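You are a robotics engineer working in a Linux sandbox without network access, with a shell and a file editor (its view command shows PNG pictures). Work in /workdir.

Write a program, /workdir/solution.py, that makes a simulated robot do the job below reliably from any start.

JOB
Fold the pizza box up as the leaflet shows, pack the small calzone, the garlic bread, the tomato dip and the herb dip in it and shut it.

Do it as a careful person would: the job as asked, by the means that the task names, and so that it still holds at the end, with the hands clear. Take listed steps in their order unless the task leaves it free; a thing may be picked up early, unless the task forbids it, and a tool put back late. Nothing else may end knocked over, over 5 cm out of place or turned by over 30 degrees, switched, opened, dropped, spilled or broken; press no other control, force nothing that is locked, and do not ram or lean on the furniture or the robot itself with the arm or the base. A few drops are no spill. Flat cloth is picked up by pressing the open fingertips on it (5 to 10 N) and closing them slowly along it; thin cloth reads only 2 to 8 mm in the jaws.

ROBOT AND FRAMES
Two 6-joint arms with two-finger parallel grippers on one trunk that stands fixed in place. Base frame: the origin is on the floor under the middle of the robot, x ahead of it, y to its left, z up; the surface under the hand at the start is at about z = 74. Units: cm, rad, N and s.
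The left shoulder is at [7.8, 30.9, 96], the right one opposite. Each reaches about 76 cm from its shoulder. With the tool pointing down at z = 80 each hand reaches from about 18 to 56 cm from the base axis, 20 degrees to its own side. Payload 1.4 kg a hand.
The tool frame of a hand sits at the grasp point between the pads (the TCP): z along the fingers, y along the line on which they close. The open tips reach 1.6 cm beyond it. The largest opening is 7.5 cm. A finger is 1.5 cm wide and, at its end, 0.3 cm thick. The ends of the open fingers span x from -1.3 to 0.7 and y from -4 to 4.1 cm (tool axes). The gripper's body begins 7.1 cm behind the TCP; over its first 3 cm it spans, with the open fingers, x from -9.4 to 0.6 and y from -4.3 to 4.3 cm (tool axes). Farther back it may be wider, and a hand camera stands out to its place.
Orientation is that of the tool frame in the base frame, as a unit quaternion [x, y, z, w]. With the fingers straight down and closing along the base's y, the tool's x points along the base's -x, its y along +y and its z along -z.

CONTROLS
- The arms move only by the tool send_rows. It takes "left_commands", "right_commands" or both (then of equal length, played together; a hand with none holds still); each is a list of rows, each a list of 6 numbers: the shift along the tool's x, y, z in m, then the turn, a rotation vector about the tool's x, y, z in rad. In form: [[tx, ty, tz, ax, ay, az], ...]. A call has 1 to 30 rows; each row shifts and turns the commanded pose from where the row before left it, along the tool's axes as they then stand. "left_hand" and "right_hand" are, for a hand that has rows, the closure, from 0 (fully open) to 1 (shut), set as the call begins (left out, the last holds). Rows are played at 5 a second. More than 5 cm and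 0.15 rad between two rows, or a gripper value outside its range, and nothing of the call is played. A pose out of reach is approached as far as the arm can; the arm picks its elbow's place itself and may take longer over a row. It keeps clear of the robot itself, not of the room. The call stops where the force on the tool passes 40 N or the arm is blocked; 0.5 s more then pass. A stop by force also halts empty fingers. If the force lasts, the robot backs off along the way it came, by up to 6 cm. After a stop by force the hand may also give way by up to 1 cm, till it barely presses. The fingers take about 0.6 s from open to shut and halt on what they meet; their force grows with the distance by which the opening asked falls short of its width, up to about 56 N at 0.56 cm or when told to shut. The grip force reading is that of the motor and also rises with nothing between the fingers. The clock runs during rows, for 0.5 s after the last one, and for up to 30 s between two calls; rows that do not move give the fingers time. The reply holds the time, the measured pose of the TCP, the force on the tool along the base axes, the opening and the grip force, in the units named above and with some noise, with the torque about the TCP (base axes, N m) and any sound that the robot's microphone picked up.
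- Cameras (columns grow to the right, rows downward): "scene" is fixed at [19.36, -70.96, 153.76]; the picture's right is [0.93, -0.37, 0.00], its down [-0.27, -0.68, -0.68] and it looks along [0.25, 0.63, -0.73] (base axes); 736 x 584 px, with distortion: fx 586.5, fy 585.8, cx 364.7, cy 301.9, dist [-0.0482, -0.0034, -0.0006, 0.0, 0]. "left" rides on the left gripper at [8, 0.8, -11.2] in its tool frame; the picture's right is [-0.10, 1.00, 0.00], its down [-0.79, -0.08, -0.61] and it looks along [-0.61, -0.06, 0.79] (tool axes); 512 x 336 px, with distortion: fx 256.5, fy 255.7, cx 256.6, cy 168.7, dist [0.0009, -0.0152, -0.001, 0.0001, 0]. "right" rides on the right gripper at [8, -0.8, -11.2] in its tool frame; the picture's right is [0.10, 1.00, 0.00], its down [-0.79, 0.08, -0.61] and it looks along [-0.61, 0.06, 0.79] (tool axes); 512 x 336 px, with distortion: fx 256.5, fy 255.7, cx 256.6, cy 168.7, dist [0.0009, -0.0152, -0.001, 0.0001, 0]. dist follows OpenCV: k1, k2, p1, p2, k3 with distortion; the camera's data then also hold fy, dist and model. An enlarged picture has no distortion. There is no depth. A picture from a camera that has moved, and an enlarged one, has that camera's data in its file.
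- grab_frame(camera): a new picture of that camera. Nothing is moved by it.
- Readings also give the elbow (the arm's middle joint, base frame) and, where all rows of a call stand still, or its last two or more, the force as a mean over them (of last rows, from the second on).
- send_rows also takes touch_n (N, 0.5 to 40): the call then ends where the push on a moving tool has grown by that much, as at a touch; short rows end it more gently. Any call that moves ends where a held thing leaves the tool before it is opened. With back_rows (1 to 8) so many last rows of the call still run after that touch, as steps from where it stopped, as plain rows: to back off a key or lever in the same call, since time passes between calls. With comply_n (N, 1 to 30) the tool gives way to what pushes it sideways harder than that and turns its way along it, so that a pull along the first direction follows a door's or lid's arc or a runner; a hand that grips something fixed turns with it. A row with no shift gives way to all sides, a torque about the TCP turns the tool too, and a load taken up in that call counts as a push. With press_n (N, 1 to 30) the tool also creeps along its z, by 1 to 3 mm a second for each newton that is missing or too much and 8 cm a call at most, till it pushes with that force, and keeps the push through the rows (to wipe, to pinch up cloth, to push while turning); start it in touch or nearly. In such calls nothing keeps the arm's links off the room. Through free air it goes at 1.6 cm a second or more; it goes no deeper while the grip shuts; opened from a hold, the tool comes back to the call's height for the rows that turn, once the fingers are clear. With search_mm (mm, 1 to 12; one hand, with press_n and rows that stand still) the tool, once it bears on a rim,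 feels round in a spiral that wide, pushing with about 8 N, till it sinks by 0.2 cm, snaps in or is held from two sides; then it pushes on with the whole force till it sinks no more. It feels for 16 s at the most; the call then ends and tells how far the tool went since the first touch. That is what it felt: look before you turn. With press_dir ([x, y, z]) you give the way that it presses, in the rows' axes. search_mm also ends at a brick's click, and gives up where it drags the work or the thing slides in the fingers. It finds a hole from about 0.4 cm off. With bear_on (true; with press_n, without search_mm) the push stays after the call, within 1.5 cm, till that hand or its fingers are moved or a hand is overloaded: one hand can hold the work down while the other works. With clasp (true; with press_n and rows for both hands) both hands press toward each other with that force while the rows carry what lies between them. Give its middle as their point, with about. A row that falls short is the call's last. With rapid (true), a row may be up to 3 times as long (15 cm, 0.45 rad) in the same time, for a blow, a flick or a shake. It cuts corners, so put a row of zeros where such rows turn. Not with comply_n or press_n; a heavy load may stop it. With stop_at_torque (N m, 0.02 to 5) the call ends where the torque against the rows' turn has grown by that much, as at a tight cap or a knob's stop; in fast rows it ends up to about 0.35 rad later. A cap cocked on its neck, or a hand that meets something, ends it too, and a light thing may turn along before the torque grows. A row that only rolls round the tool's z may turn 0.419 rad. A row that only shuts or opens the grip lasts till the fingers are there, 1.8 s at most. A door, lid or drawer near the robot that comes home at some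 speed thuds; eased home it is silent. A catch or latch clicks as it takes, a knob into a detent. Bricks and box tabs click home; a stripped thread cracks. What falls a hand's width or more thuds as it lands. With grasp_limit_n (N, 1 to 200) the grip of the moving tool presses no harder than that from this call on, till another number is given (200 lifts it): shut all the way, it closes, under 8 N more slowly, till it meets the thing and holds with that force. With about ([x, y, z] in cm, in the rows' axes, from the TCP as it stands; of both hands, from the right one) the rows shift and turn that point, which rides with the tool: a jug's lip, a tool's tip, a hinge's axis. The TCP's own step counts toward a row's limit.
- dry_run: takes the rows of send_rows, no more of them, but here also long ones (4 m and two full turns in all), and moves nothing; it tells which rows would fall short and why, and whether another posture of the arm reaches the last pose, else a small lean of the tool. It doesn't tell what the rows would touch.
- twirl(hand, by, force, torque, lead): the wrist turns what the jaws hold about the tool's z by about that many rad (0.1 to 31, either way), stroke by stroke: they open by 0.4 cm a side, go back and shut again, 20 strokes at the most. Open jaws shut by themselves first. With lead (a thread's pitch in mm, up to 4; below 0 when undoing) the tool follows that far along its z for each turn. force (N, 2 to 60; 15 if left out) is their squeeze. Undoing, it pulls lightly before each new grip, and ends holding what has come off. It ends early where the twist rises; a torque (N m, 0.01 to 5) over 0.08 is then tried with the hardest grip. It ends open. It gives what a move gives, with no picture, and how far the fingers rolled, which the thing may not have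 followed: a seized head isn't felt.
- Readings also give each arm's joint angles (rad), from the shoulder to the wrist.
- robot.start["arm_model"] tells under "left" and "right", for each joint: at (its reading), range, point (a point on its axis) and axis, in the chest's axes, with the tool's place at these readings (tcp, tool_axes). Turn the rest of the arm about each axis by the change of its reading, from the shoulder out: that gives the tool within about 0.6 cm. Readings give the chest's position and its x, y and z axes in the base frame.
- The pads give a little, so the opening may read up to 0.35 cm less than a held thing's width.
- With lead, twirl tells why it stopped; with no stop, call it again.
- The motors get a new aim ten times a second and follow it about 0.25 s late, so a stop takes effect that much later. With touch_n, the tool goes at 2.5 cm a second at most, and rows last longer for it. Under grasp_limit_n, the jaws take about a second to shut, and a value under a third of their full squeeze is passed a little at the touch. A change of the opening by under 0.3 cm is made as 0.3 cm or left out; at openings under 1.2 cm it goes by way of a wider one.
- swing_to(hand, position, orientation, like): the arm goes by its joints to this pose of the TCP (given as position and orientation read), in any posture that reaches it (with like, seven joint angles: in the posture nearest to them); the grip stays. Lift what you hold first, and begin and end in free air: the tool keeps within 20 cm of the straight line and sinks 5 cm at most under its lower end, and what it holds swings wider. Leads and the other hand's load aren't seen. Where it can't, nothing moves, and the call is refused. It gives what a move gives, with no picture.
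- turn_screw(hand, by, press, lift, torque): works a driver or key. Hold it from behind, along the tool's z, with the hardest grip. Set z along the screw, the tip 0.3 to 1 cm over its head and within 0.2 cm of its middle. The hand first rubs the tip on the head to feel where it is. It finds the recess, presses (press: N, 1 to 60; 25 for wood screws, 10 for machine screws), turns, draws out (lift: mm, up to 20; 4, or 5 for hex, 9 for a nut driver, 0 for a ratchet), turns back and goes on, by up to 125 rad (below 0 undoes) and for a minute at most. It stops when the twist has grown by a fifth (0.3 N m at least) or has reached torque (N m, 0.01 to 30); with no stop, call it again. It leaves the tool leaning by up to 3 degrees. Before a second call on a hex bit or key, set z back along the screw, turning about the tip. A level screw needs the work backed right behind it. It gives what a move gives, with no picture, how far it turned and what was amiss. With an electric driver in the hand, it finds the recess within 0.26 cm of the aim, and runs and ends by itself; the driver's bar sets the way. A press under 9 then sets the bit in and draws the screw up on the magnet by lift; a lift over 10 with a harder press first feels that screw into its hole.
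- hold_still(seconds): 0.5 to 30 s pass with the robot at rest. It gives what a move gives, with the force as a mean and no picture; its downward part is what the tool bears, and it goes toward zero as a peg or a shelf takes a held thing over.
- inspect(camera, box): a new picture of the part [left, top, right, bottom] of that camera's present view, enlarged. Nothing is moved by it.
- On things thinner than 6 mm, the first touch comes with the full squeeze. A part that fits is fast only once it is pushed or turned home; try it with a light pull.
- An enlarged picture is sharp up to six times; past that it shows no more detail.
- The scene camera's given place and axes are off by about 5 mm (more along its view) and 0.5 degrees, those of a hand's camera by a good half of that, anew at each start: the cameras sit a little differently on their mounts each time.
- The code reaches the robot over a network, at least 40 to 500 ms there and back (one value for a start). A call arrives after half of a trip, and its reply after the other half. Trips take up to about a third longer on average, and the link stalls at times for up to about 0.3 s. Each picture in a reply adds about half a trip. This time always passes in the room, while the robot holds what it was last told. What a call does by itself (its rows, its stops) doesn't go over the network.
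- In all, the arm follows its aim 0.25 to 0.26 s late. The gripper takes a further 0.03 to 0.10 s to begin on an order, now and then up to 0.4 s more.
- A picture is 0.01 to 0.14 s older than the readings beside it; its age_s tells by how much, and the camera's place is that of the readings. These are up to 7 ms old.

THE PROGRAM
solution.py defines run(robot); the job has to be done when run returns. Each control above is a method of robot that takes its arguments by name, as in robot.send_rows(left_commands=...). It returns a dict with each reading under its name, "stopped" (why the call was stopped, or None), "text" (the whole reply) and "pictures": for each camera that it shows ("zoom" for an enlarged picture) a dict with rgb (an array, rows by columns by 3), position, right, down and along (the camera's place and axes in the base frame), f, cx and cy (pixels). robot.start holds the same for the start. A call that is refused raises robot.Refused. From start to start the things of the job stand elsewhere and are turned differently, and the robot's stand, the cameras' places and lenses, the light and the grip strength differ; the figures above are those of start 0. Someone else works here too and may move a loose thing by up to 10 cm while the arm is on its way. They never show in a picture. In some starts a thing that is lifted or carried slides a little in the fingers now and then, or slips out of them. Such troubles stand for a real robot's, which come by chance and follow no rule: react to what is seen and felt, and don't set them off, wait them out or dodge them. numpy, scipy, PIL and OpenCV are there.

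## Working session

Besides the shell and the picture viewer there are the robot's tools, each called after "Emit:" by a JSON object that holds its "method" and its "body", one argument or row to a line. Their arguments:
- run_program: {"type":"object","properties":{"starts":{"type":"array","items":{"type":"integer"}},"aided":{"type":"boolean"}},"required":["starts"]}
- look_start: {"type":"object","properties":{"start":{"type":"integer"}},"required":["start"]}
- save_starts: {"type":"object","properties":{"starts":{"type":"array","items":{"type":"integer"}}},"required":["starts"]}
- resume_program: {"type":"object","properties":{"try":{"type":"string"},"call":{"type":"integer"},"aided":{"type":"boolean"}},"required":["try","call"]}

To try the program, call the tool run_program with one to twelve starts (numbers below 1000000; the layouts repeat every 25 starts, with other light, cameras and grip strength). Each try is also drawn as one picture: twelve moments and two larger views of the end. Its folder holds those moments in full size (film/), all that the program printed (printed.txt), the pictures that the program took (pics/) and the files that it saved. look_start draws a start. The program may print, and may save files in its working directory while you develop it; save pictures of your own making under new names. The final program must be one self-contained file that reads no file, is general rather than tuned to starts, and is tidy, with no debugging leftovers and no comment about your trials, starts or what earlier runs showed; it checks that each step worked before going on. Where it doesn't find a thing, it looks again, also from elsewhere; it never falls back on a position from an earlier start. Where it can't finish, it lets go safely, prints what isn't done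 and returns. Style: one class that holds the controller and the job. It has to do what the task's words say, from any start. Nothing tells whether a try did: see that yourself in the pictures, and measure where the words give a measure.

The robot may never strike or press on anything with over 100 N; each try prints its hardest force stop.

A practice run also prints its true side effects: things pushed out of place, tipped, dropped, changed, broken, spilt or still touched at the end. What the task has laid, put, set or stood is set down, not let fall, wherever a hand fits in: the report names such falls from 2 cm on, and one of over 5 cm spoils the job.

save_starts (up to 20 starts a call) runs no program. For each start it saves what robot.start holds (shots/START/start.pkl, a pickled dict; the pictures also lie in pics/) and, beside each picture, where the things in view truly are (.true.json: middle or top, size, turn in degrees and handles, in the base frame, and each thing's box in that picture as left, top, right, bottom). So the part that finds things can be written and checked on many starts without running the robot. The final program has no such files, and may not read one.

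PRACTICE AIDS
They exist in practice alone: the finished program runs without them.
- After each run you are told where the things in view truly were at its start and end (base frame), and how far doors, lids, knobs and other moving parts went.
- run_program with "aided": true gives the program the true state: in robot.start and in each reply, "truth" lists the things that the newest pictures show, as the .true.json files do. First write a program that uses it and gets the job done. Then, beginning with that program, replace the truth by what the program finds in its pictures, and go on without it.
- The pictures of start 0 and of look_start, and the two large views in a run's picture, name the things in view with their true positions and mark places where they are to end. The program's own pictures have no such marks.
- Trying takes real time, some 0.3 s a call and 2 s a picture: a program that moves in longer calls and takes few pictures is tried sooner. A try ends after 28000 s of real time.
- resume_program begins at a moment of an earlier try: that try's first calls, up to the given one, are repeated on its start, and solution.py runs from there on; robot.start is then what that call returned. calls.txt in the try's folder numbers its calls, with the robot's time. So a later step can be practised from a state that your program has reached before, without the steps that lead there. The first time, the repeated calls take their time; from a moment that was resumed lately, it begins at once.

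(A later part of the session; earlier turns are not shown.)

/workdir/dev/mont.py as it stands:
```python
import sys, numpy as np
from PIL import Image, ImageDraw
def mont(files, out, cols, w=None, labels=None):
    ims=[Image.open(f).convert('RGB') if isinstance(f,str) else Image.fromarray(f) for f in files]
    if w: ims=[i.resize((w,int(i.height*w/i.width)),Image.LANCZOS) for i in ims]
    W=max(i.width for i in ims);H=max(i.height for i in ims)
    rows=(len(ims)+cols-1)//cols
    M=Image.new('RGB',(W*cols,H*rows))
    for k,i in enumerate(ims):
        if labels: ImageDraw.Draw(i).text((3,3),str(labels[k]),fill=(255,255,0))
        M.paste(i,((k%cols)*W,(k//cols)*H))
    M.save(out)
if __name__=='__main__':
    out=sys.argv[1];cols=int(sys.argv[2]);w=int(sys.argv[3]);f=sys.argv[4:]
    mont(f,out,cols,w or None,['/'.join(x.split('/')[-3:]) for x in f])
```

View /workdir/tmp/m.jpg

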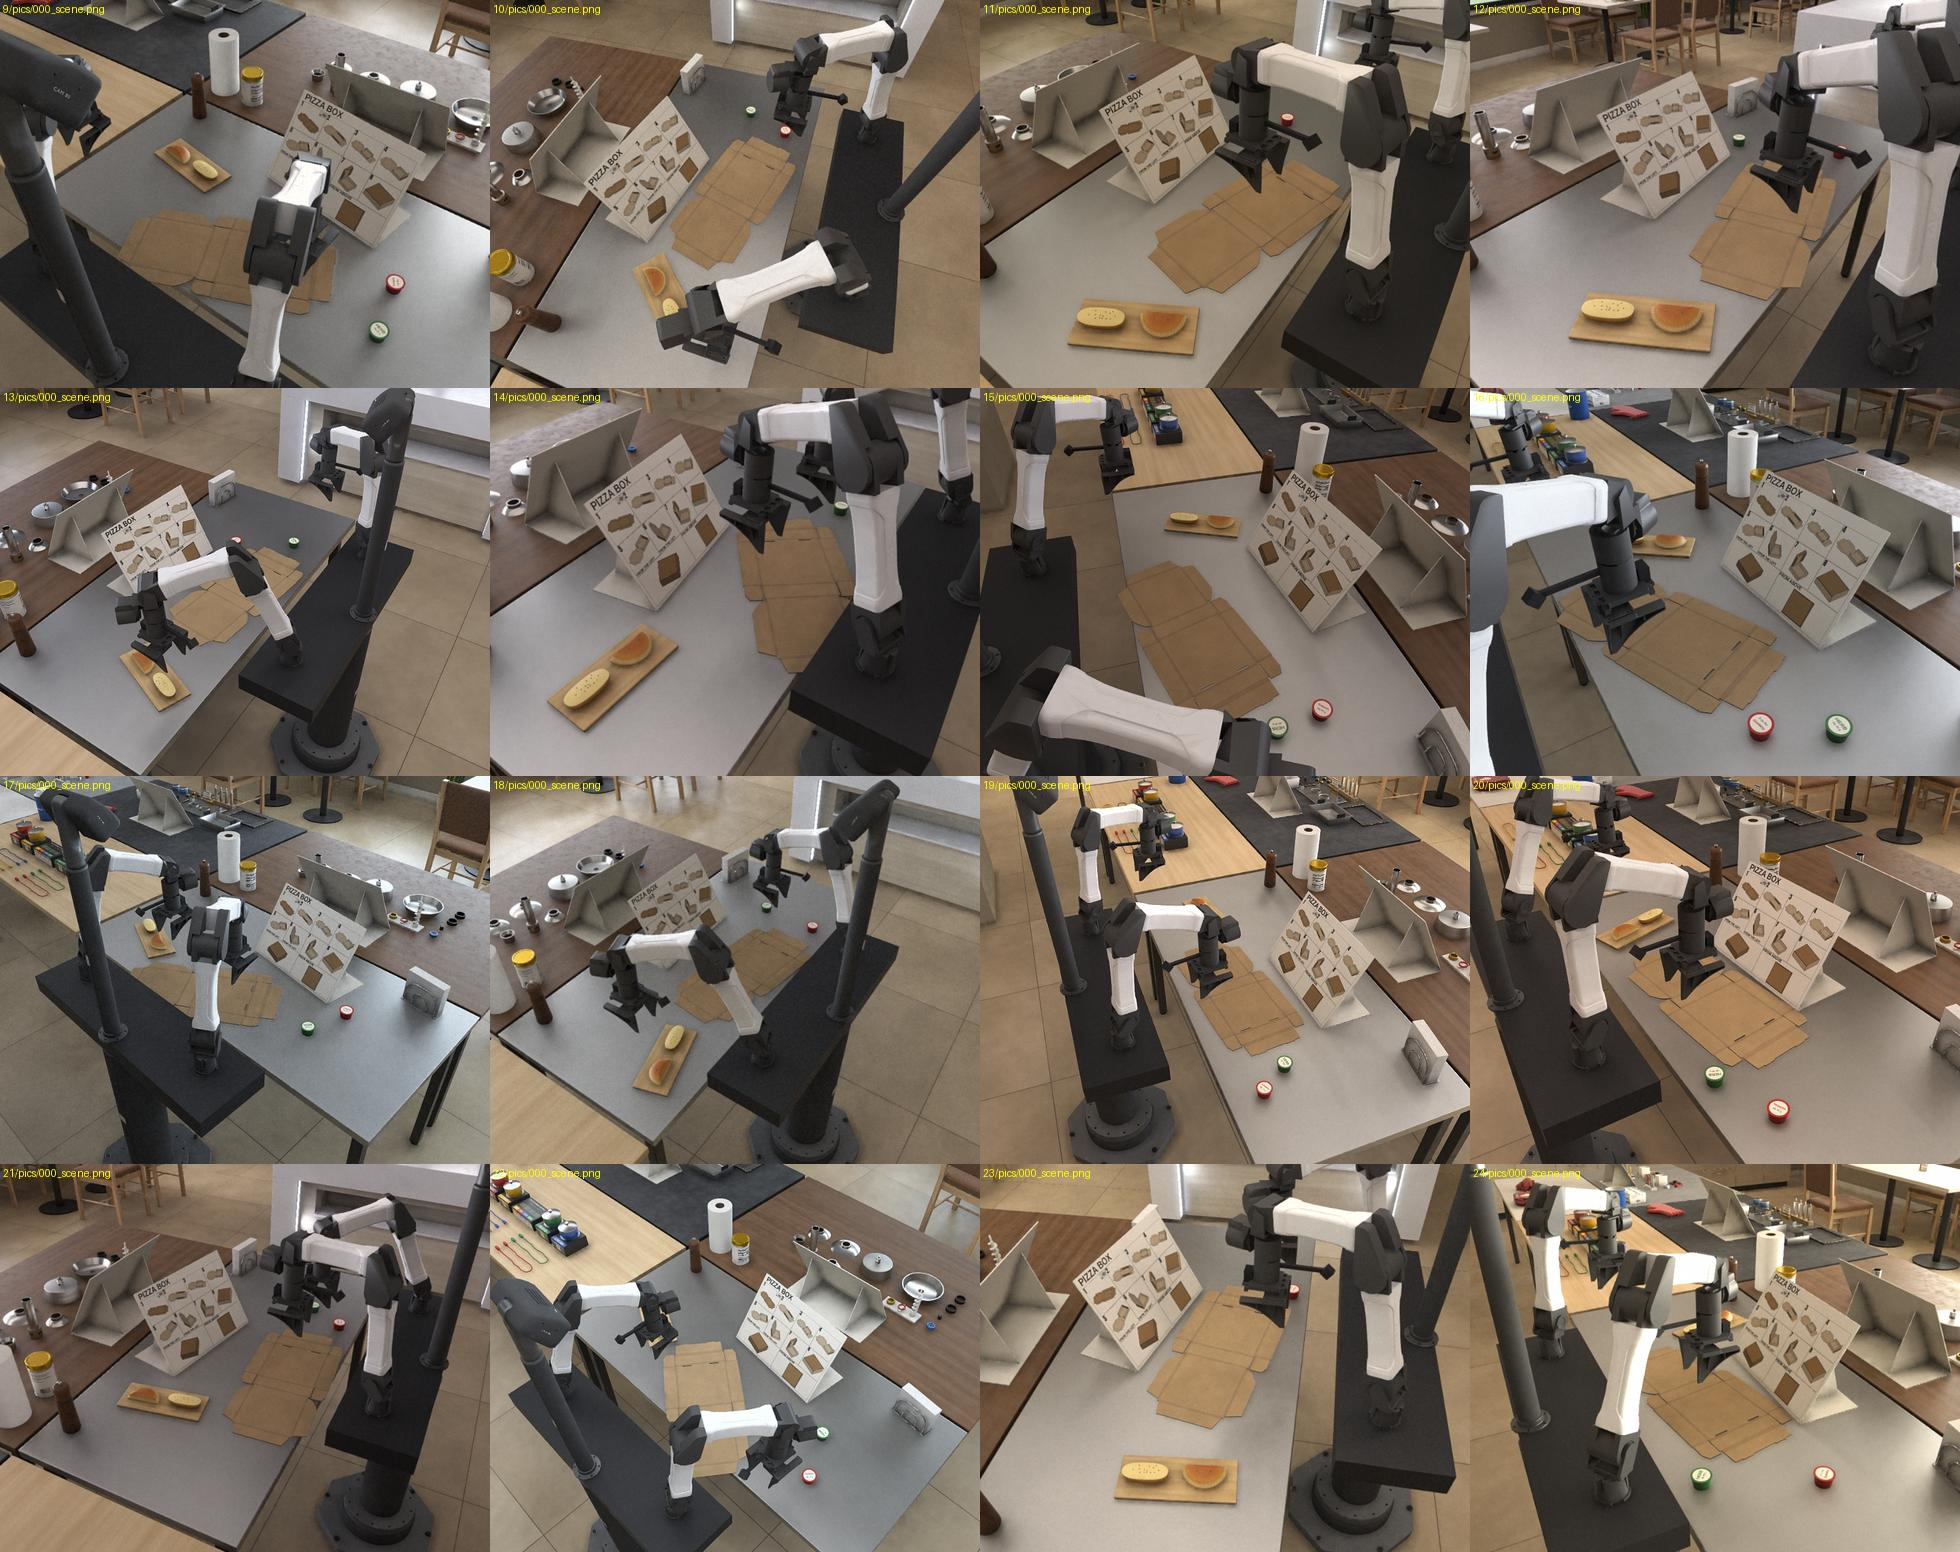

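Emit:
{"method": "run_program", "body": {
  "starts": [0],
  "aided": true
}}

```text
start 0: the program ran to its end; ended at 5 s after 12 calls; force stops 0; side effects: none; picture: runs/003_start0/film.png
truly, at the start (base frame, cm): pizza box middle [47.5, -14.2, 74.1], turned -1.0 degrees; small calzone middle [54.0, 33.8, 76.5], turned 142.0 degrees; pizza box inside top [47.5, -14.0, 74.3], turned -1.0 degrees; garlic bread middle [43.7, 42.0, 76.2], turned 142.0 degrees; tomato dip middle [33.7, -41.8, 75.5], turned -107.0 degrees; herb dip middle [56.1, -43.2, 75.5], turned 125.0 degrees; serving board middle [49.4, 37.6, 74.5], turned 52.0 degrees; pizza box left side middle [35.4, -13.9, 74.1], turned to 0.0 degrees (shut 90.0, open 0.0); pizza box left front ear middle [35.1, -26.7, 74.1], turned to -0.0 degrees (shut 90.0, open 0.0); pizza box left back ear middle [35.7, -1.3, 74.1], turned to 0.0 degrees (shut 90.0, open 0.0); pizza box lid flap middle [48.4, 22.2, 74.1], turned to 0.0 degrees (shut 90.0, open 0.0); pizza box front wall middle [47.2, -26.8, 74.1], turned to -0.0 degrees (shut 90.0, open 0.0); pizza box back wall middle [47.8, -1.6, 74.1], turned to -0.0 degrees (shut 90.0, open 0.0); pizza box wall top middle [47.1, -29.6, 74.1], turned to -0.0 degrees (shut 90.0, open 0.0); pizza box inner wall middle [47.1, -32.4, 74.1], turned to 0.0 degrees (shut 90.0, open 0.0); pizza box left lid wing middle [37.0, 11.1, 74.1], turned to 0.0 degrees (shut 90.0, open 0.0)
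truly, at the end (base frame, cm): pizza box middle [47.5, -14.2, 74.1], turned -1.0 degrees; small calzone middle [54.0, 33.8, 76.5], turned 142.0 degrees; pizza box inside top [47.5, -14.0, 74.3], turned -1.0 degrees; garlic bread middle [43.7, 42.0, 76.2], turned 142.0 degrees; tomato dip middle [33.7, -41.8, 75.5], turned -107.0 degrees; herb dip middle [56.1, -43.2, 75.5], turned 125.0 degrees; serving board middle [49.4, 37.6, 74.5], turned 52.0 degrees; pizza box left side middle [35.4, -13.9, 74.1], turned to 0.0 degrees (shut 90.0, open 0.0); pizza box front wall middle [47.2, -26.8, 74.1], turned to -0.0 degrees (shut 90.0, open 0.0); pizza box right side middle [59.6, -14.5, 74.1], turned to 0.0 degrees (shut 90.0, open 0.0); pizza box back wall middle [47.8, -1.6, 74.1], turned to -0.0 degrees (shut 90.0, open 0.0); pizza box wall top middle [47.1, -29.6, 74.1], turned to -0.0 degrees (shut 90.0, open 0.0); pizza box left front ear middle [35.1, -26.7, 74.1], turned to -0.0 degrees (shut 90.0, open 0.0); pizza box inner wall middle [47.1, -32.4, 74.1], turned to 0.0 degrees (shut 90.0, open 0.0); pizza box right front ear middle [59.3, -27.2, 74.1], turned to -0.0 degrees (shut 90.0, open 0.0); pizza box left back ear middle [35.7, -1.3, 74.1], turned to 0.0 degrees (shut 90.0, open 0.0)
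truly, parts that move: pizza box left side turns from 90 (shut) to 0 (open) degrees: 0 at the start, 0 to 0 on the way, 0 at the end; pizza box left front ear turns from 90 (shut) to 0 (open) degrees: -0 at the start, -0 to -0 on the way, -0 at the end; pizza box left back ear turns from 90 (shut) to 0 (open) degrees: 0 at the start, 0 to 0 on the way, 0 at the end; pizza box lid flap turns from 90 (shut) to 0 (open) degrees: 0 at the start, 0 to 0 on the way, 0 at the end; pizza box front wall turns from 90 (shut) to 0 (open) degrees: -0 at the start, -0 to -0 on the way, -0 at the end; pizza box back wall turns from 90 (shut) to 0 (open) degrees: -0 at the start, -0 to -0 on the way, -0 at the end; pizza box wall top turns from 90 (shut) to 0 (open) degrees: -0 at the start, -0 to -0 on the way, -0 at the end; pizza box inner wall turns from 90 (shut) to 0 (open) degrees: 0 at the start, 0 to 0 on the way, 0 at the end
 76.5], 'size': [10.4, 5.4, 3.0], 'yaw': 142.0, 'tilt': 0, 'foot_top_z': [75.0, 78.0]}, {'name': 'pizza box inside', 'top': [47.5, -14.0, 74.3], 'size': [16.6, 16.6], 'yaw': -1.0}, {'name': 'garlic bread', 'centre': [43.7, 42.0, 76.2], 'size': [10.4, 4.5, 2.4], 'yaw': 142.0, 'tilt': 0, 'foot_top_z': [75.0, 77.4]}, {'name': 'tomato dip', 'centre': [33.7, -41.8, 75.5], 'size': [4.8, 4.7, 2.9], 'yaw': -107.0, 'tilt': 0, 'foot_top_z': [74.0, 76.9]}, {'name': 'herb dip', 'centre': [56.1, -43.2, 75.5], 'size': [4.8, 4.7, 2.9], 'yaw': 125.0, 'tilt': 0, 'foot_top_z': [74.0, 76.9]}, {'name': 'serving board', 'centre': [49.4, 37.6, 74.5], 'size': [11.5, 27.0, 1.0], 'yaw': 52.0, 'tilt': 0, 'foot_top_z': [74.0, 75.0]}, {'name': 'pizza box left side', 'centre': [35.4, -13.9, 74.1], 'moves': 'turns', 'axis': [0.02, 1.0, 0.0], 'pivot': [37.9, -14.0, 74.1], 'now': 0.0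, 'shut_open': [90.0, 0.0]}, {'name': 'pizza box front wall', 'centre': [47.2, -26.8, 74.1], 'moves': 'turns', 'axis': [-1.0, 0.02, 0.0], 'pivot': [47.3, -24.4, 74.1], 'now': -0.0, 'shut_open': [90.0, 0.0]}, {'name': 'pizza box right side', 'centre': [59.6, -14.5, 74.1], 'moves': 'turns', 'axis': [-0.02, -1.0, 0.0], 'pivot': [57.1, -14.4, 74.1], 'now': 0.0, 'shut_open': [90.0, 0.0]}, {'name': 'pizza box back wall', 'centre': [47.8, -1.6, 74.1], 'moves': 'turns', 'axis': [1.0, -0.02, 0.0], 'pivot': [47.7, -4.0, 74.1], 'now': -0.0, 'shut_open': [90.0, 0.0]}, {'name': 'pizza box wall top', 'centre': [47.1, -29.6, 74.1], 'moves': 'turns', 'axis': [-1.0, 0.02, 0.0], 'pivot': [47.1, -29.3, 74.1], 'now': -0.0, 'shut_open': [90.0, 0.0]}, {'name': 'pizza box left front ear', 'centre': [35.1, -26.7, 74.1], 'handles': [[36.0, -29.0, 74.1]], 'moves': 'turns', 'axis': [-1.0, 0.02, 0.0], 'pivot': [35.1, -23.7, 74.1], 'now': -0.0, 'shut_open': [90.0, 0.0]}, {'name': 'pizza box inner wall', 'centre': [47.1, -32.4, 74.1], 'handles': [[47.0, -34.0, 74.1]], 'moves': 'turns', 'axis': [-1.0, 0.02, 0.0], 'pivot': [47.1, -29.9, 74.1], 'now': 0.0, 'shut_open': [90.0, 0.0]}, {'name': 'pizza box right front ear', 'centre': [59.3, -27.2, 74.1], 'handles': [[58.8, -29.5, 74.1]], 'moves': 'turns', 'axis': [-1.0, 0.02, 0.0], 'pivot': [59.4, -24.3, 74.1], 'now': -0.0, 'shut_open': [90.0, 0.0]}, {'name': 'pizza box left back ear', 'centre': [35.7, -1.3, 74.1], 'handles': [[36.7, 0.7, 74.1]], 'moves': 'turns', 'axis': [1.0, -0.02, 0.0], 'pivot': [35.6, -4.1, 74.1], 'now': 0.0, 'shut_open': [90.0, 0.0]}], 'pictures': {}}
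['Refused', 'start']
```

```bash
cd /workdir; ls runs/003_start0 runs/003_start0/*/; cut -c1-700 runs/003_start0/printed.txt; cat runs/003_start0/calls.txt
```

```text
runs/003_start0:
calls.txt
film
film.png
pics
printed.txt
solution.py

runs/003_start0/film/:
00_0s.png
01_0s.png
02_0s.png
03_2s.png
04_2s.png
05_2s.png
06_2s.png
07_2s.png
08_2s.png
09_5s.png
10_5s.png
11_5s.png

runs/003_start0/pics/:
000_left.json
000_left.png
000_right.json
000_right.png
000_scene.json
000_scene.png
001_zoom.json
001_zoom.png
002_zoom.json
002_zoom.png
004_right.json
004_right.png
005_scene.json
005_scene.png
006_zoom.json
006_zoom.png
007_zoom.json
007_zoom.png
008_zoom.json
008_zoom.png
009_zoom.json
009_zoom.png
1.94 times; it has an f, cx and cy of its own
{'position': array([ 19.36, -70.96, 153.76]), 'right': array([ 0.9275, -0.3737,  0.    ]), 'down': array([-0.2745, -0.6814, -0.6785]), 'along': array([ 0.2536,  0.6293, -0.7346]), 'f': 1135.8, 'cx': 42.1, 'cy': 418.6, 'age_s': 0.083} (582, 736, 3)
time_s: 1.6
left_position: [35.6, 47.84, 95.33]
left_orientation: [-0.008, 1.0, 0.006, 0.009]
left_wrist_force: [0.5, 0.1, -0.5]
left_moment: [0.0, 0.01, 0.01]
left_grip_width: 7.49
left_finger_force: 0.0
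left_joint angles: [-0.483, 0.417, 0.0, 1.422, 1.281, 1.574, -0.468]
left_elbow: [17.19, 35.9, 120.09]
right_position: [45.84, -15.14, 97.24]
right_orientation: [0.007, 0.985, 0.003, 0.175]
right_wrist_force: [-2.0, -1.0, -2.2]
right_moment: [0.06, 0.08, -0.01]
right_grip_width: 7.49
right_finger_force: 0.1
right_joint angles: [0.368, 0.447, 0.0, 1.302, 1.063, 1.691, 0.363]
right_elbow: [18.5, -25.22, 119.78]
chest position: [0.0, -0.01, 95.98]
chest axes: [[1.0, 0.0, 0.0], [0.0, 1.0, 0.0], [0.0, 0.0, 1.0]]
taken
time_s: 4.0
left_position: [35.61, 47.83, 95.33]
left_orientation: [-0.008, 1.0, 0.006, 0.009]
left_wrist_force: [-0.4, -0.5, 0.5]
left_moment: [0.0, 0.03, -0.01]
left_grip_width: 7.49
left_finger_force: 0.1
left_joint angles: [-0.483, 0.417, 0.0, 1.422, 1.281, 1.574, -0.468]
left_elbow: [17.19, 35.9, 120.09]
right_position: [47.1, -14.84, 98.03]
right_orientation: [0.002, 0.979, 0.006, 0.203]
right_wrist_force: [-1.2, -0.7, -0.9]
right_moment: [0.05, -0.03, -0.02]
right_grip_width: 7.49
right_finger_force: 0.0
right_joint angles: [0.37, 0.447, 0.0, 1.281, 1.026, 1.703, 0.347]
right_elbow: [18.5, -25.22, 119.78]
right joints allow a turn about the tool's z of: [1.745, -2.443]
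chest position: [0.0, -0.01, 95.98]
chest axes: [[1.0, 0.0, 0.0], [0.0, 1.0, 0.0], [0.0, 0.0, 1.0]]
dict_keys(['stopped', 'text', 'time_s', 'left_position', 'left_orientation', 'left_wrist_force', 'left_moment', 'left_grip_width', 'left_finger_force', 'left_joint angles', 'left_elbow', 'right_position', 'right_orientation', 'right_wrist_force', 'right_moment', 'right_grip_width', 'right_finger_force', 'right_joint angles', 'right_elbow', "right joints allow a turn about the tool's z of", 'chest position', 'chest axes', 'truth', 'pictures']) dict_keys([])
{'stopped': None, 'text': 'right hand would fall short: row 2 (row 2: joint 4 at its end (1 is at the shoulder); short by 43.1 cm and 0.0 rad; no clear posture reaches the last pose from here)', 'right hand would fall short': 'row 2 (row 2: joint 4 at its end (1 is at the shoulder); short by 43.1 cm and 0.0 rad; no clear posture reaches the last pose from here)', 'truth': [{'name': 'pizza box', 'centre': [47.5, -14.2, 74.1], 'size': [19.3, 20.3, 0.3], 'yaw': -1.0, 'tilt': 0, 'foot_top_z': [74.0, 74.3]}, {'name': 'small calzone', 'centre': [54.0, 33.8, 76.5], 'size': [10.4, 5.4, 3.0], 'yaw': 142.0, 'tilt': 0, 'foot_top_z': [75.0, 78.0]}, {'name': 'pizza box inside', 'top': [47.5, -14.0, 74.3]
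{'stopped': None, 'text': 'time_s: 5.3\nleft_position: [35.61, 47.83, 95.33]\nleft_orientation: [-0.008, 1.0, 0.006, 0.009]\nleft_wrist_force: [-0.9, -0.2, -0.6]\nleft_mean force: [-0.16, -0.07, -0.09]\nleft_moment: [0.0, 0.0, 0.0]\nleft_grip_width: 7.49\nleft_finger_force: 0.1\nleft_joint angles: [-0.483, 0.417, 0.0, 1.422, 1.281, 1.574, -0.468]\nleft_elbow: [17.19, 35.9, 120.09]\nright_position: [47.11, -14.9, 98.04]\nright_orientation: [0.002, 0.979, 0.004, 0.204]\nright_wrist_force: [-0.8, -1.1, -0.6]\nright_mean force: [-0.69, -0.22, -0.94]\nright_moment: [0.01, 0.02, 0.01]\nright_grip_width: 7.49\nright_finger_force: 0.1\nright_joint angles: [0.37, 0.447, 0.0, 1.281, 1.026, 1.709, 0.34
['Refused', 'start']
1 0.1 s inspect
2 0.3 s inspect
3 1.6 s swing_to
4 1.8 s grab_frame
5 2.0 s grab_frame
6 2.3 s inspect
7 2.5 s inspect
8 2.8 s inspect
9 3.1 s inspect
10 4.0 s send_rows
11 4.2 s dry_run
12 5.3 s hold_still
```

```bash
cd /workdir; python3 - <<'E'
from PIL import Image
import numpy as np,sys
sys.path.insert(0,'dev')
from mont import mont
p='runs/003_start0/pics/'
f=[np.array(Image.open(p+n).convert('RGB')) for n in ['001_zoom.png','002_zoom.png','005_scene.png']]+[np.array(Image.open(p+n).convert('RGB').rotate(180)) for n in ['004_right.png','009_zoom.png','008_zoom.png']]
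mont(f,'tmp/m.jpg',3)
E
```

```text
(no output)
```

View /workdir/tmp/m.jpg

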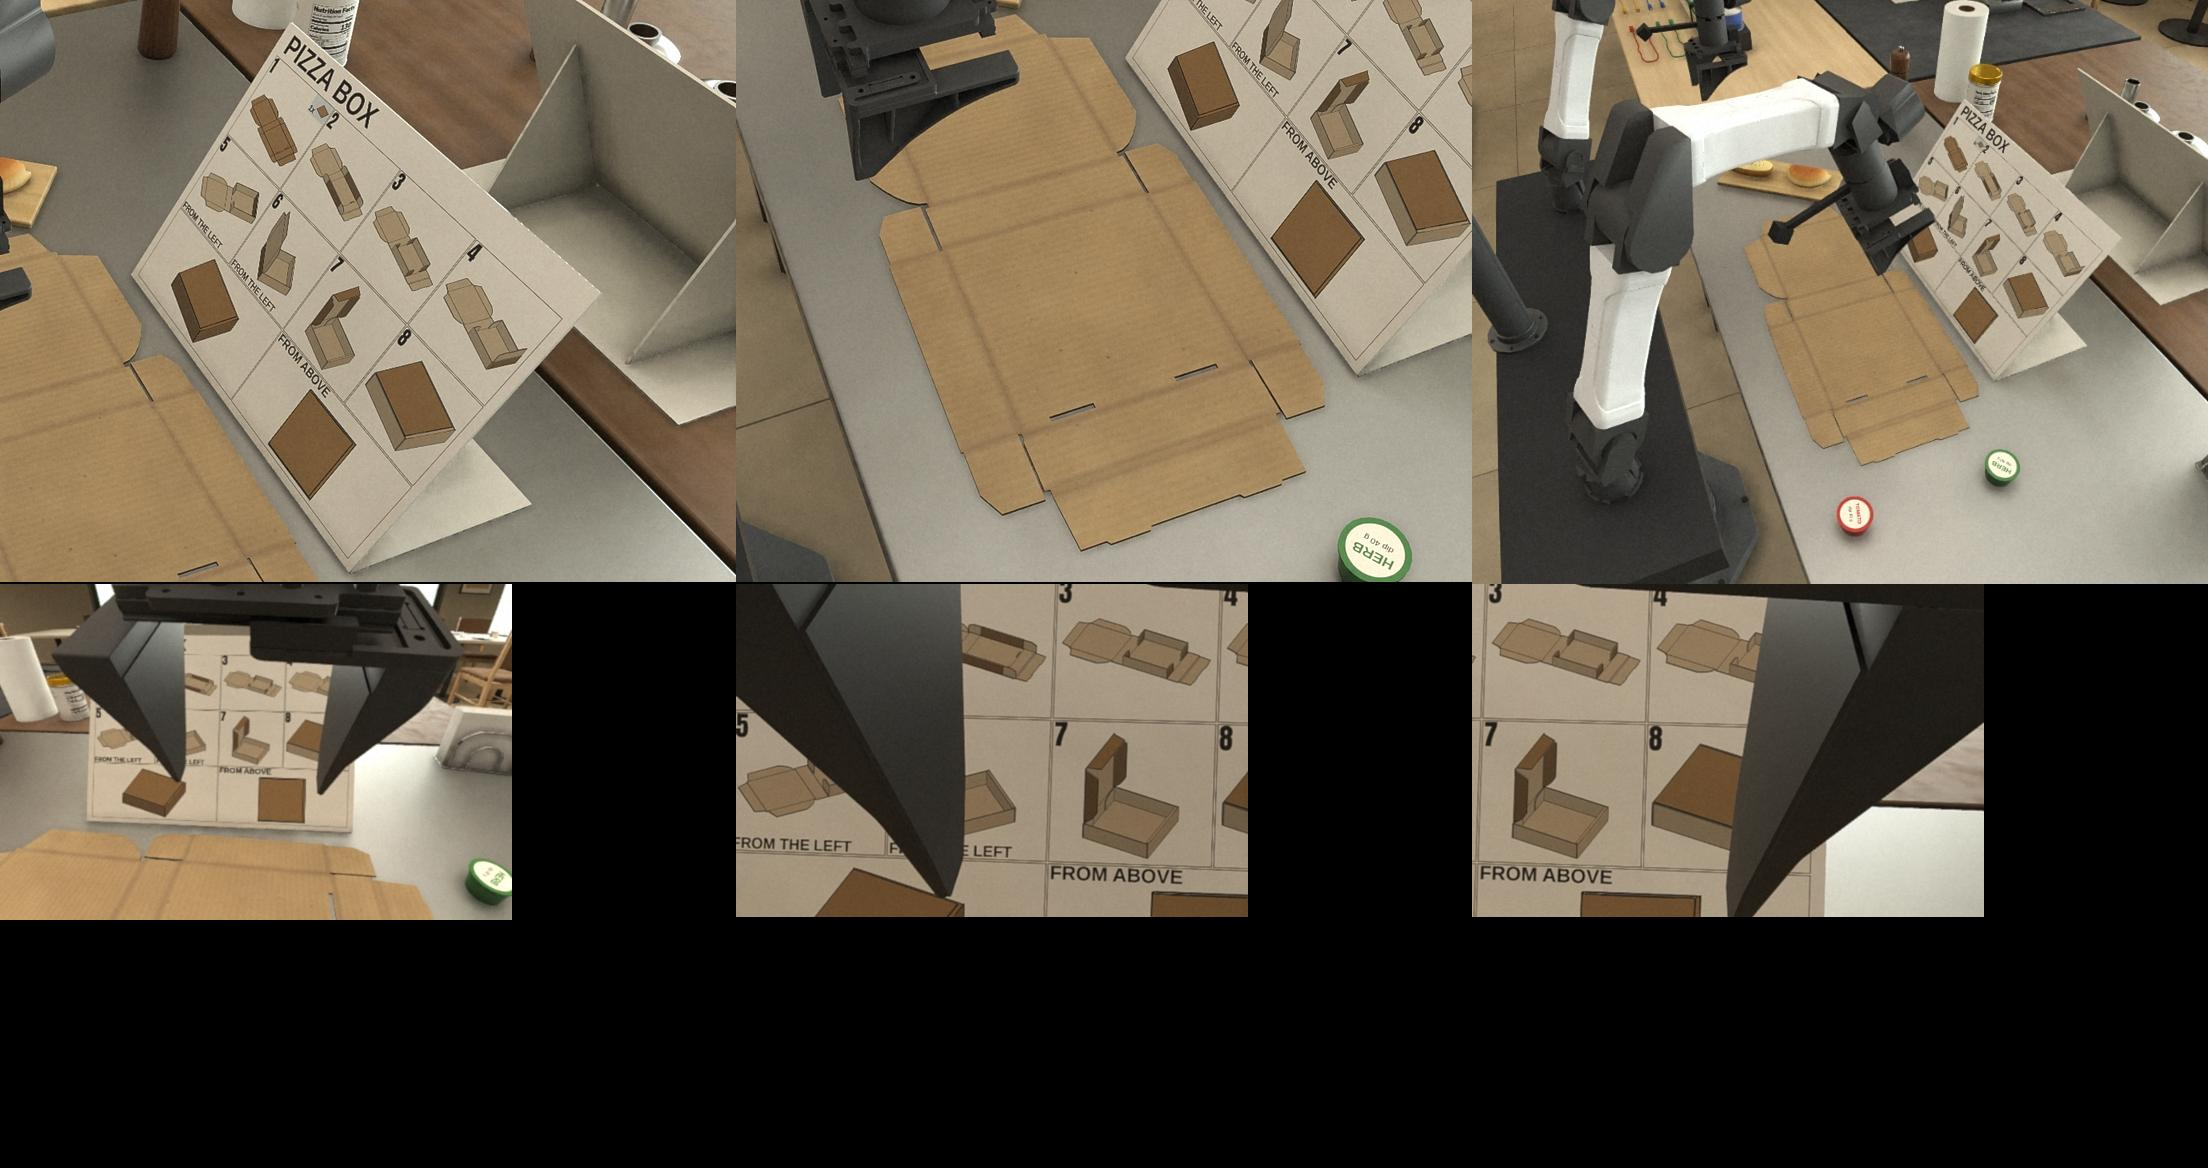

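```bash
cd /workdir; cat > solution.py <<'E'
import numpy as np, pickle
def run(robot):
    from scipy.spatial.transform import Rotation as R
    R0=R.from_quat([0,1,0,0])
    out=[]
    r=robot.swing_to(hand='right',position=[25,-60,100],orientation=list((R.from_euler('z',-60,degrees=True)*R0).as_quat()))
    for x in range(230,640,110):
        for y in range(90,480,90):
            out.append(robot.inspect(camera='scene',box=[x,y,x+122,y+97]))
    pickle.dump(out,open('tiles.pkl','wb'))
    out=[]
    for yaw in (68,-22,-67):
        r=robot.swing_to(hand='right',position=[42,-30,90],orientation=list((R.from_euler('z',yaw,degrees=True)*R.from_euler('x' if yaw==-22 else 'y',-30 if yaw==-22 else 0,degrees=True)*R0).as_quat()))
        r=robot.hold_still(seconds=1)
        out.append((r,robot.inspect(camera='scene',box=[250,170,560,420])))
    pickle.dump(out,open('grip.pkl','wb'))
E
```

```text
(no output)
```

Emit:
{"method": "run_program", "body": {
  "starts": [0],
  "aided": true
}}

```text
start 0: the program ran to its end; ended at 17 s after 30 calls; force stops 0; side effects: none; picture: runs/004_start0/film.png
truly, at the start (base frame, cm): pizza box middle [47.5, -14.2, 74.1], turned -1.0 degrees; small calzone middle [54.0, 33.8, 76.5], turned 142.0 degrees; pizza box inside top [47.5, -14.0, 74.3], turned -1.0 degrees; garlic bread middle [43.7, 42.0, 76.2], turned 142.0 degrees; tomato dip middle [33.7, -41.8, 75.5], turned -107.0 degrees; herb dip middle [56.1, -43.2, 75.5], turned 125.0 degrees; serving board middle [49.4, 37.6, 74.5], turned 52.0 degrees; pizza box left side middle [35.4, -13.9, 74.1], turned to 0.0 degrees (shut 90.0, open 0.0); pizza box left front ear middle [35.1, -26.7, 74.1], turned to -0.0 degrees (shut 90.0, open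 0.0); pizza box left back ear middle [35.7, -1.3, 74.1], turned to 0.0 degrees (shut 90.0, open 0.0); pizza box lid flap middle [48.4, 22.2, 74.1], turned to 0.0 degrees (shut 90.0, open 0.0); pizza box front wall middle [47.2, -26.8, 74.1], turned to -0.0 degrees (shut 90.0, open 0.0); pizza box back wall middle [47.8, -1.6, 74.1], turned to -0.0 degrees (shut 90.0, open 0.0); pizza box wall top middle [47.1, -29.6, 74.1], turned to -0.0 degrees (shut 90.0, open 0.0); pizza box inner wall middle [47.1, -32.4, 74.1], turned to 0.0 degrees (shut 90.0, open 0.0); pizza box left lid wing middle [37.0, 11.1, 74.1], turned to 0.0 degrees (shut 90.0, open 0.0)
truly, at the end (base frame, cm): pizza box middle [47.5, -14.2, 74.1], turned -1.0 degrees; small calzone middle [54.0, 33.8, 76.5], turned 142.0 degrees; pizza box inside top [47.5, -14.0, 74.3], turned -1.0 degrees; garlic bread middle [43.7, 42.0, 76.2], turned 142.0 degrees; tomato dip middle [33.7, -41.8, 75.5], turned -107.0 degrees; herb dip middle [56.1, -43.2, 75.5], turned 125.0 degrees; pizza box wall top middle [47.1, -29.6, 74.1], turned to -0.0 degrees (shut 90.0, open 0.0); pizza box inner wall middle [47.1, -32.4, 74.1], turned to 0.0 degrees (shut 90.0, open 0.0); pizza box front wall middle [47.2, -26.8, 74.1], turned to -0.0 degrees (shut 90.0, open 0.0); pizza box left front ear middle [35.1, -26.7, 74.1], turned to -0.0 degrees (shut 90.0, open 0.0); pizza box left side middle [35.4, -13.9, 74.1], turned to 0.0 degrees (shut 90.0, open 0.0); pizza box right front ear middle [59.3, -27.2, 74.1], turned to -0.0 degrees (shut 90.0, open 0.0); serving board middle [49.4, 37.6, 74.5], turned 52.0 degrees; pizza box right side middle [59.6, -14.5, 74.1], turned to 0.0 degrees (shut 90.0, open 0.0); pizza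 box back wall middle [47.8, -1.6, 74.1], turned to -0.0 degrees (shut 90.0, open 0.0); pizza box left back ear middle [35.7, -1.3, 74.1], turned to 0.0 degrees (shut 90.0, open 0.0)
truly, parts that move: pizza box left side turns from 90 (shut) to 0 (open) degrees: 0 at the start, 0 to 0 on the way, 0 at the end; pizza box left front ear turns from 90 (shut) to 0 (open) degrees: -0 at the start, -0 to -0 on the way, -0 at the end; pizza box left back ear turns from 90 (shut) to 0 (open) degrees: 0 at the start, 0 to 0 on the way, 0 at the end; pizza box lid flap turns from 90 (shut) to 0 (open) degrees: 0 at the start, 0 to 0 on the way, 0 at the end; pizza box front wall turns from 90 (shut) to 0 (open) degrees: -0 at the start, -0 to -0 on the way, -0 at the end; pizza box back wall turns from 90 (shut) to 0 (open) degrees: -0 at the start, -0 to -0 on the way, -0 at the end; pizza box wall top turns from 90 (shut) to 0 (open) degrees: -0 at the start, -0 to -0 on the way, -0 at the end; pizza box inner wall turns from 90 (shut) to 0 (open) degrees: 0 at the start, 0 to 0 on the way, 0 at the end
```

```bash
cd /workdir; cat > dev/cam.py <<'E'
import numpy as np, cv2
def project(p,P):
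    d=np.asarray(P,float)-p['position']
    z=d@p['along']; x=d@p['right']/z; y=d@p['down']/z
    if 'dist' in p:
        k1,k2,p1,p2,k3=p['dist']; r2=x*x+y*y
        s=1+k1*r2+k2*r2*r2+k3*r2**3
        x,y=x*s+2*p1*x*y+p2*(r2+2*x*x), y*s+p1*(r2+2*y*y)+2*p2*x*y
    return np.stack([p['f']*x+p['cx'],p.get('fy',p['f'])*y+p['cy']],-1)
def ray(p,uv):
    uv=np.asarray(uv,float).reshape(-1,1,2)
    K=np.array([[p['f'],0,p['cx']],[0,p.get('fy',p['f']),p['cy']],[0,0,1]])
    xy=cv2.undistortPoints(uv,K,np.array(p.get('dist',np.zeros(5)),float)).reshape(-1,2)
    return xy[:,:1]*p['right']+xy[:,1:]*p['down']+p['along']
def on_z(p,uv,z):
    r=ray(p,uv); return p['position']+r*((z-p['position'][2])/r[:,2:])
def ortho(pics,P):
    acc=np.zeros(P.shape[:2]+(3,),np.uint8)
    for p in pics:
        uv=project(p,P).astype(np.float32); h,w=p['rgb'].shape[:2]
        ok=(uv[...,0]>1)&(uv[...,0]<w-2)&(uv[...,1]>1)&(uv[...,1]<h-2)
        im=cv2.remap(p['rgb'],uv[...,0],uv[...,1],cv2.INTER_LINEAR)
        acc[ok]=im[ok]
    return acc
def loadpic(f):
    import json
    from PIL import Image
    d=json.load(open(f[:-4]+'.json'))
    for k in ('position','right','down','along'): d[k]=np.array(d[k])
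    d['rgb']=np.array(Image.open(f).convert('RGB')); return d
E
python3 - <<'E'
import sys; sys.path.insert(0,'dev')
from cam import *
import pickle
from PIL import Image
T=[r['pictures']['zoom'] for r in pickle.load(open('runs/004_start0/tiles.pkl','rb'))]
a=np.radians(-1.35); ex=np.array([np.cos(a),np.sin(a),0]); ey=np.array([-np.sin(a),np.cos(a),0])
s=30
Y,X=np.meshgrid(np.arange(-23,41,1/s),np.arange(-16,16,1/s))
P=np.array([47.5,-14.2,74.3])+X[...,None]*ex+Y[...,None]*ey
im=ortho(T,P)
for y in range(-22,41,2):
    cv2.putText(im,str(y),(int((y+23)*s)-8,12),0,0.4,(0,0,255)); 
    for x in range(-14,16,2): cv2.circle(im,(int((y+23)*s),int((x+16)*s)),1,(0,0,255),-1)
for x in range(-14,16,2): cv2.putText(im,str(x),(0,int((x+16)*s)+4),0,0.4,(0,0,255))
Image.fromarray(im).save('tmp/blank.jpg',quality=92)
S=loadpic('runs/004_start0/pics/000_scene.png')
c=np.float32([[494,99],[649,236],[520,377],[412,226]])
H=cv2.getPerspectiveTransform(np.float32([[0,0],[1100,0],[1100,950],[0,950]]),c)
g=np.stack(np.meshgrid(np.arange(1100),np.arange(950)),-1).astype(np.float32)
uv=cv2.perspectiveTransform(g.reshape(-1,1,2),H)
P=(S['position']+100*ray(S,uv)).reshape(950,1100,3)
Image.fromarray(ortho(T,P)).save('tmp/leaf.jpg',quality=92)
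print(on_z(S,c[2:],74))
from mont import mont
G=pickle.load(open('runs/004_start0/grip.pkl','rb'))
mont([g[1]['pictures']['zoom']['rgb'] for g in G],'tmp/m.jpg',3,600)
E
```

```text
[[ 64.47135971 -28.05917236  74.        ]
 [ 64.26821772  13.84282539  74.        ]]
```

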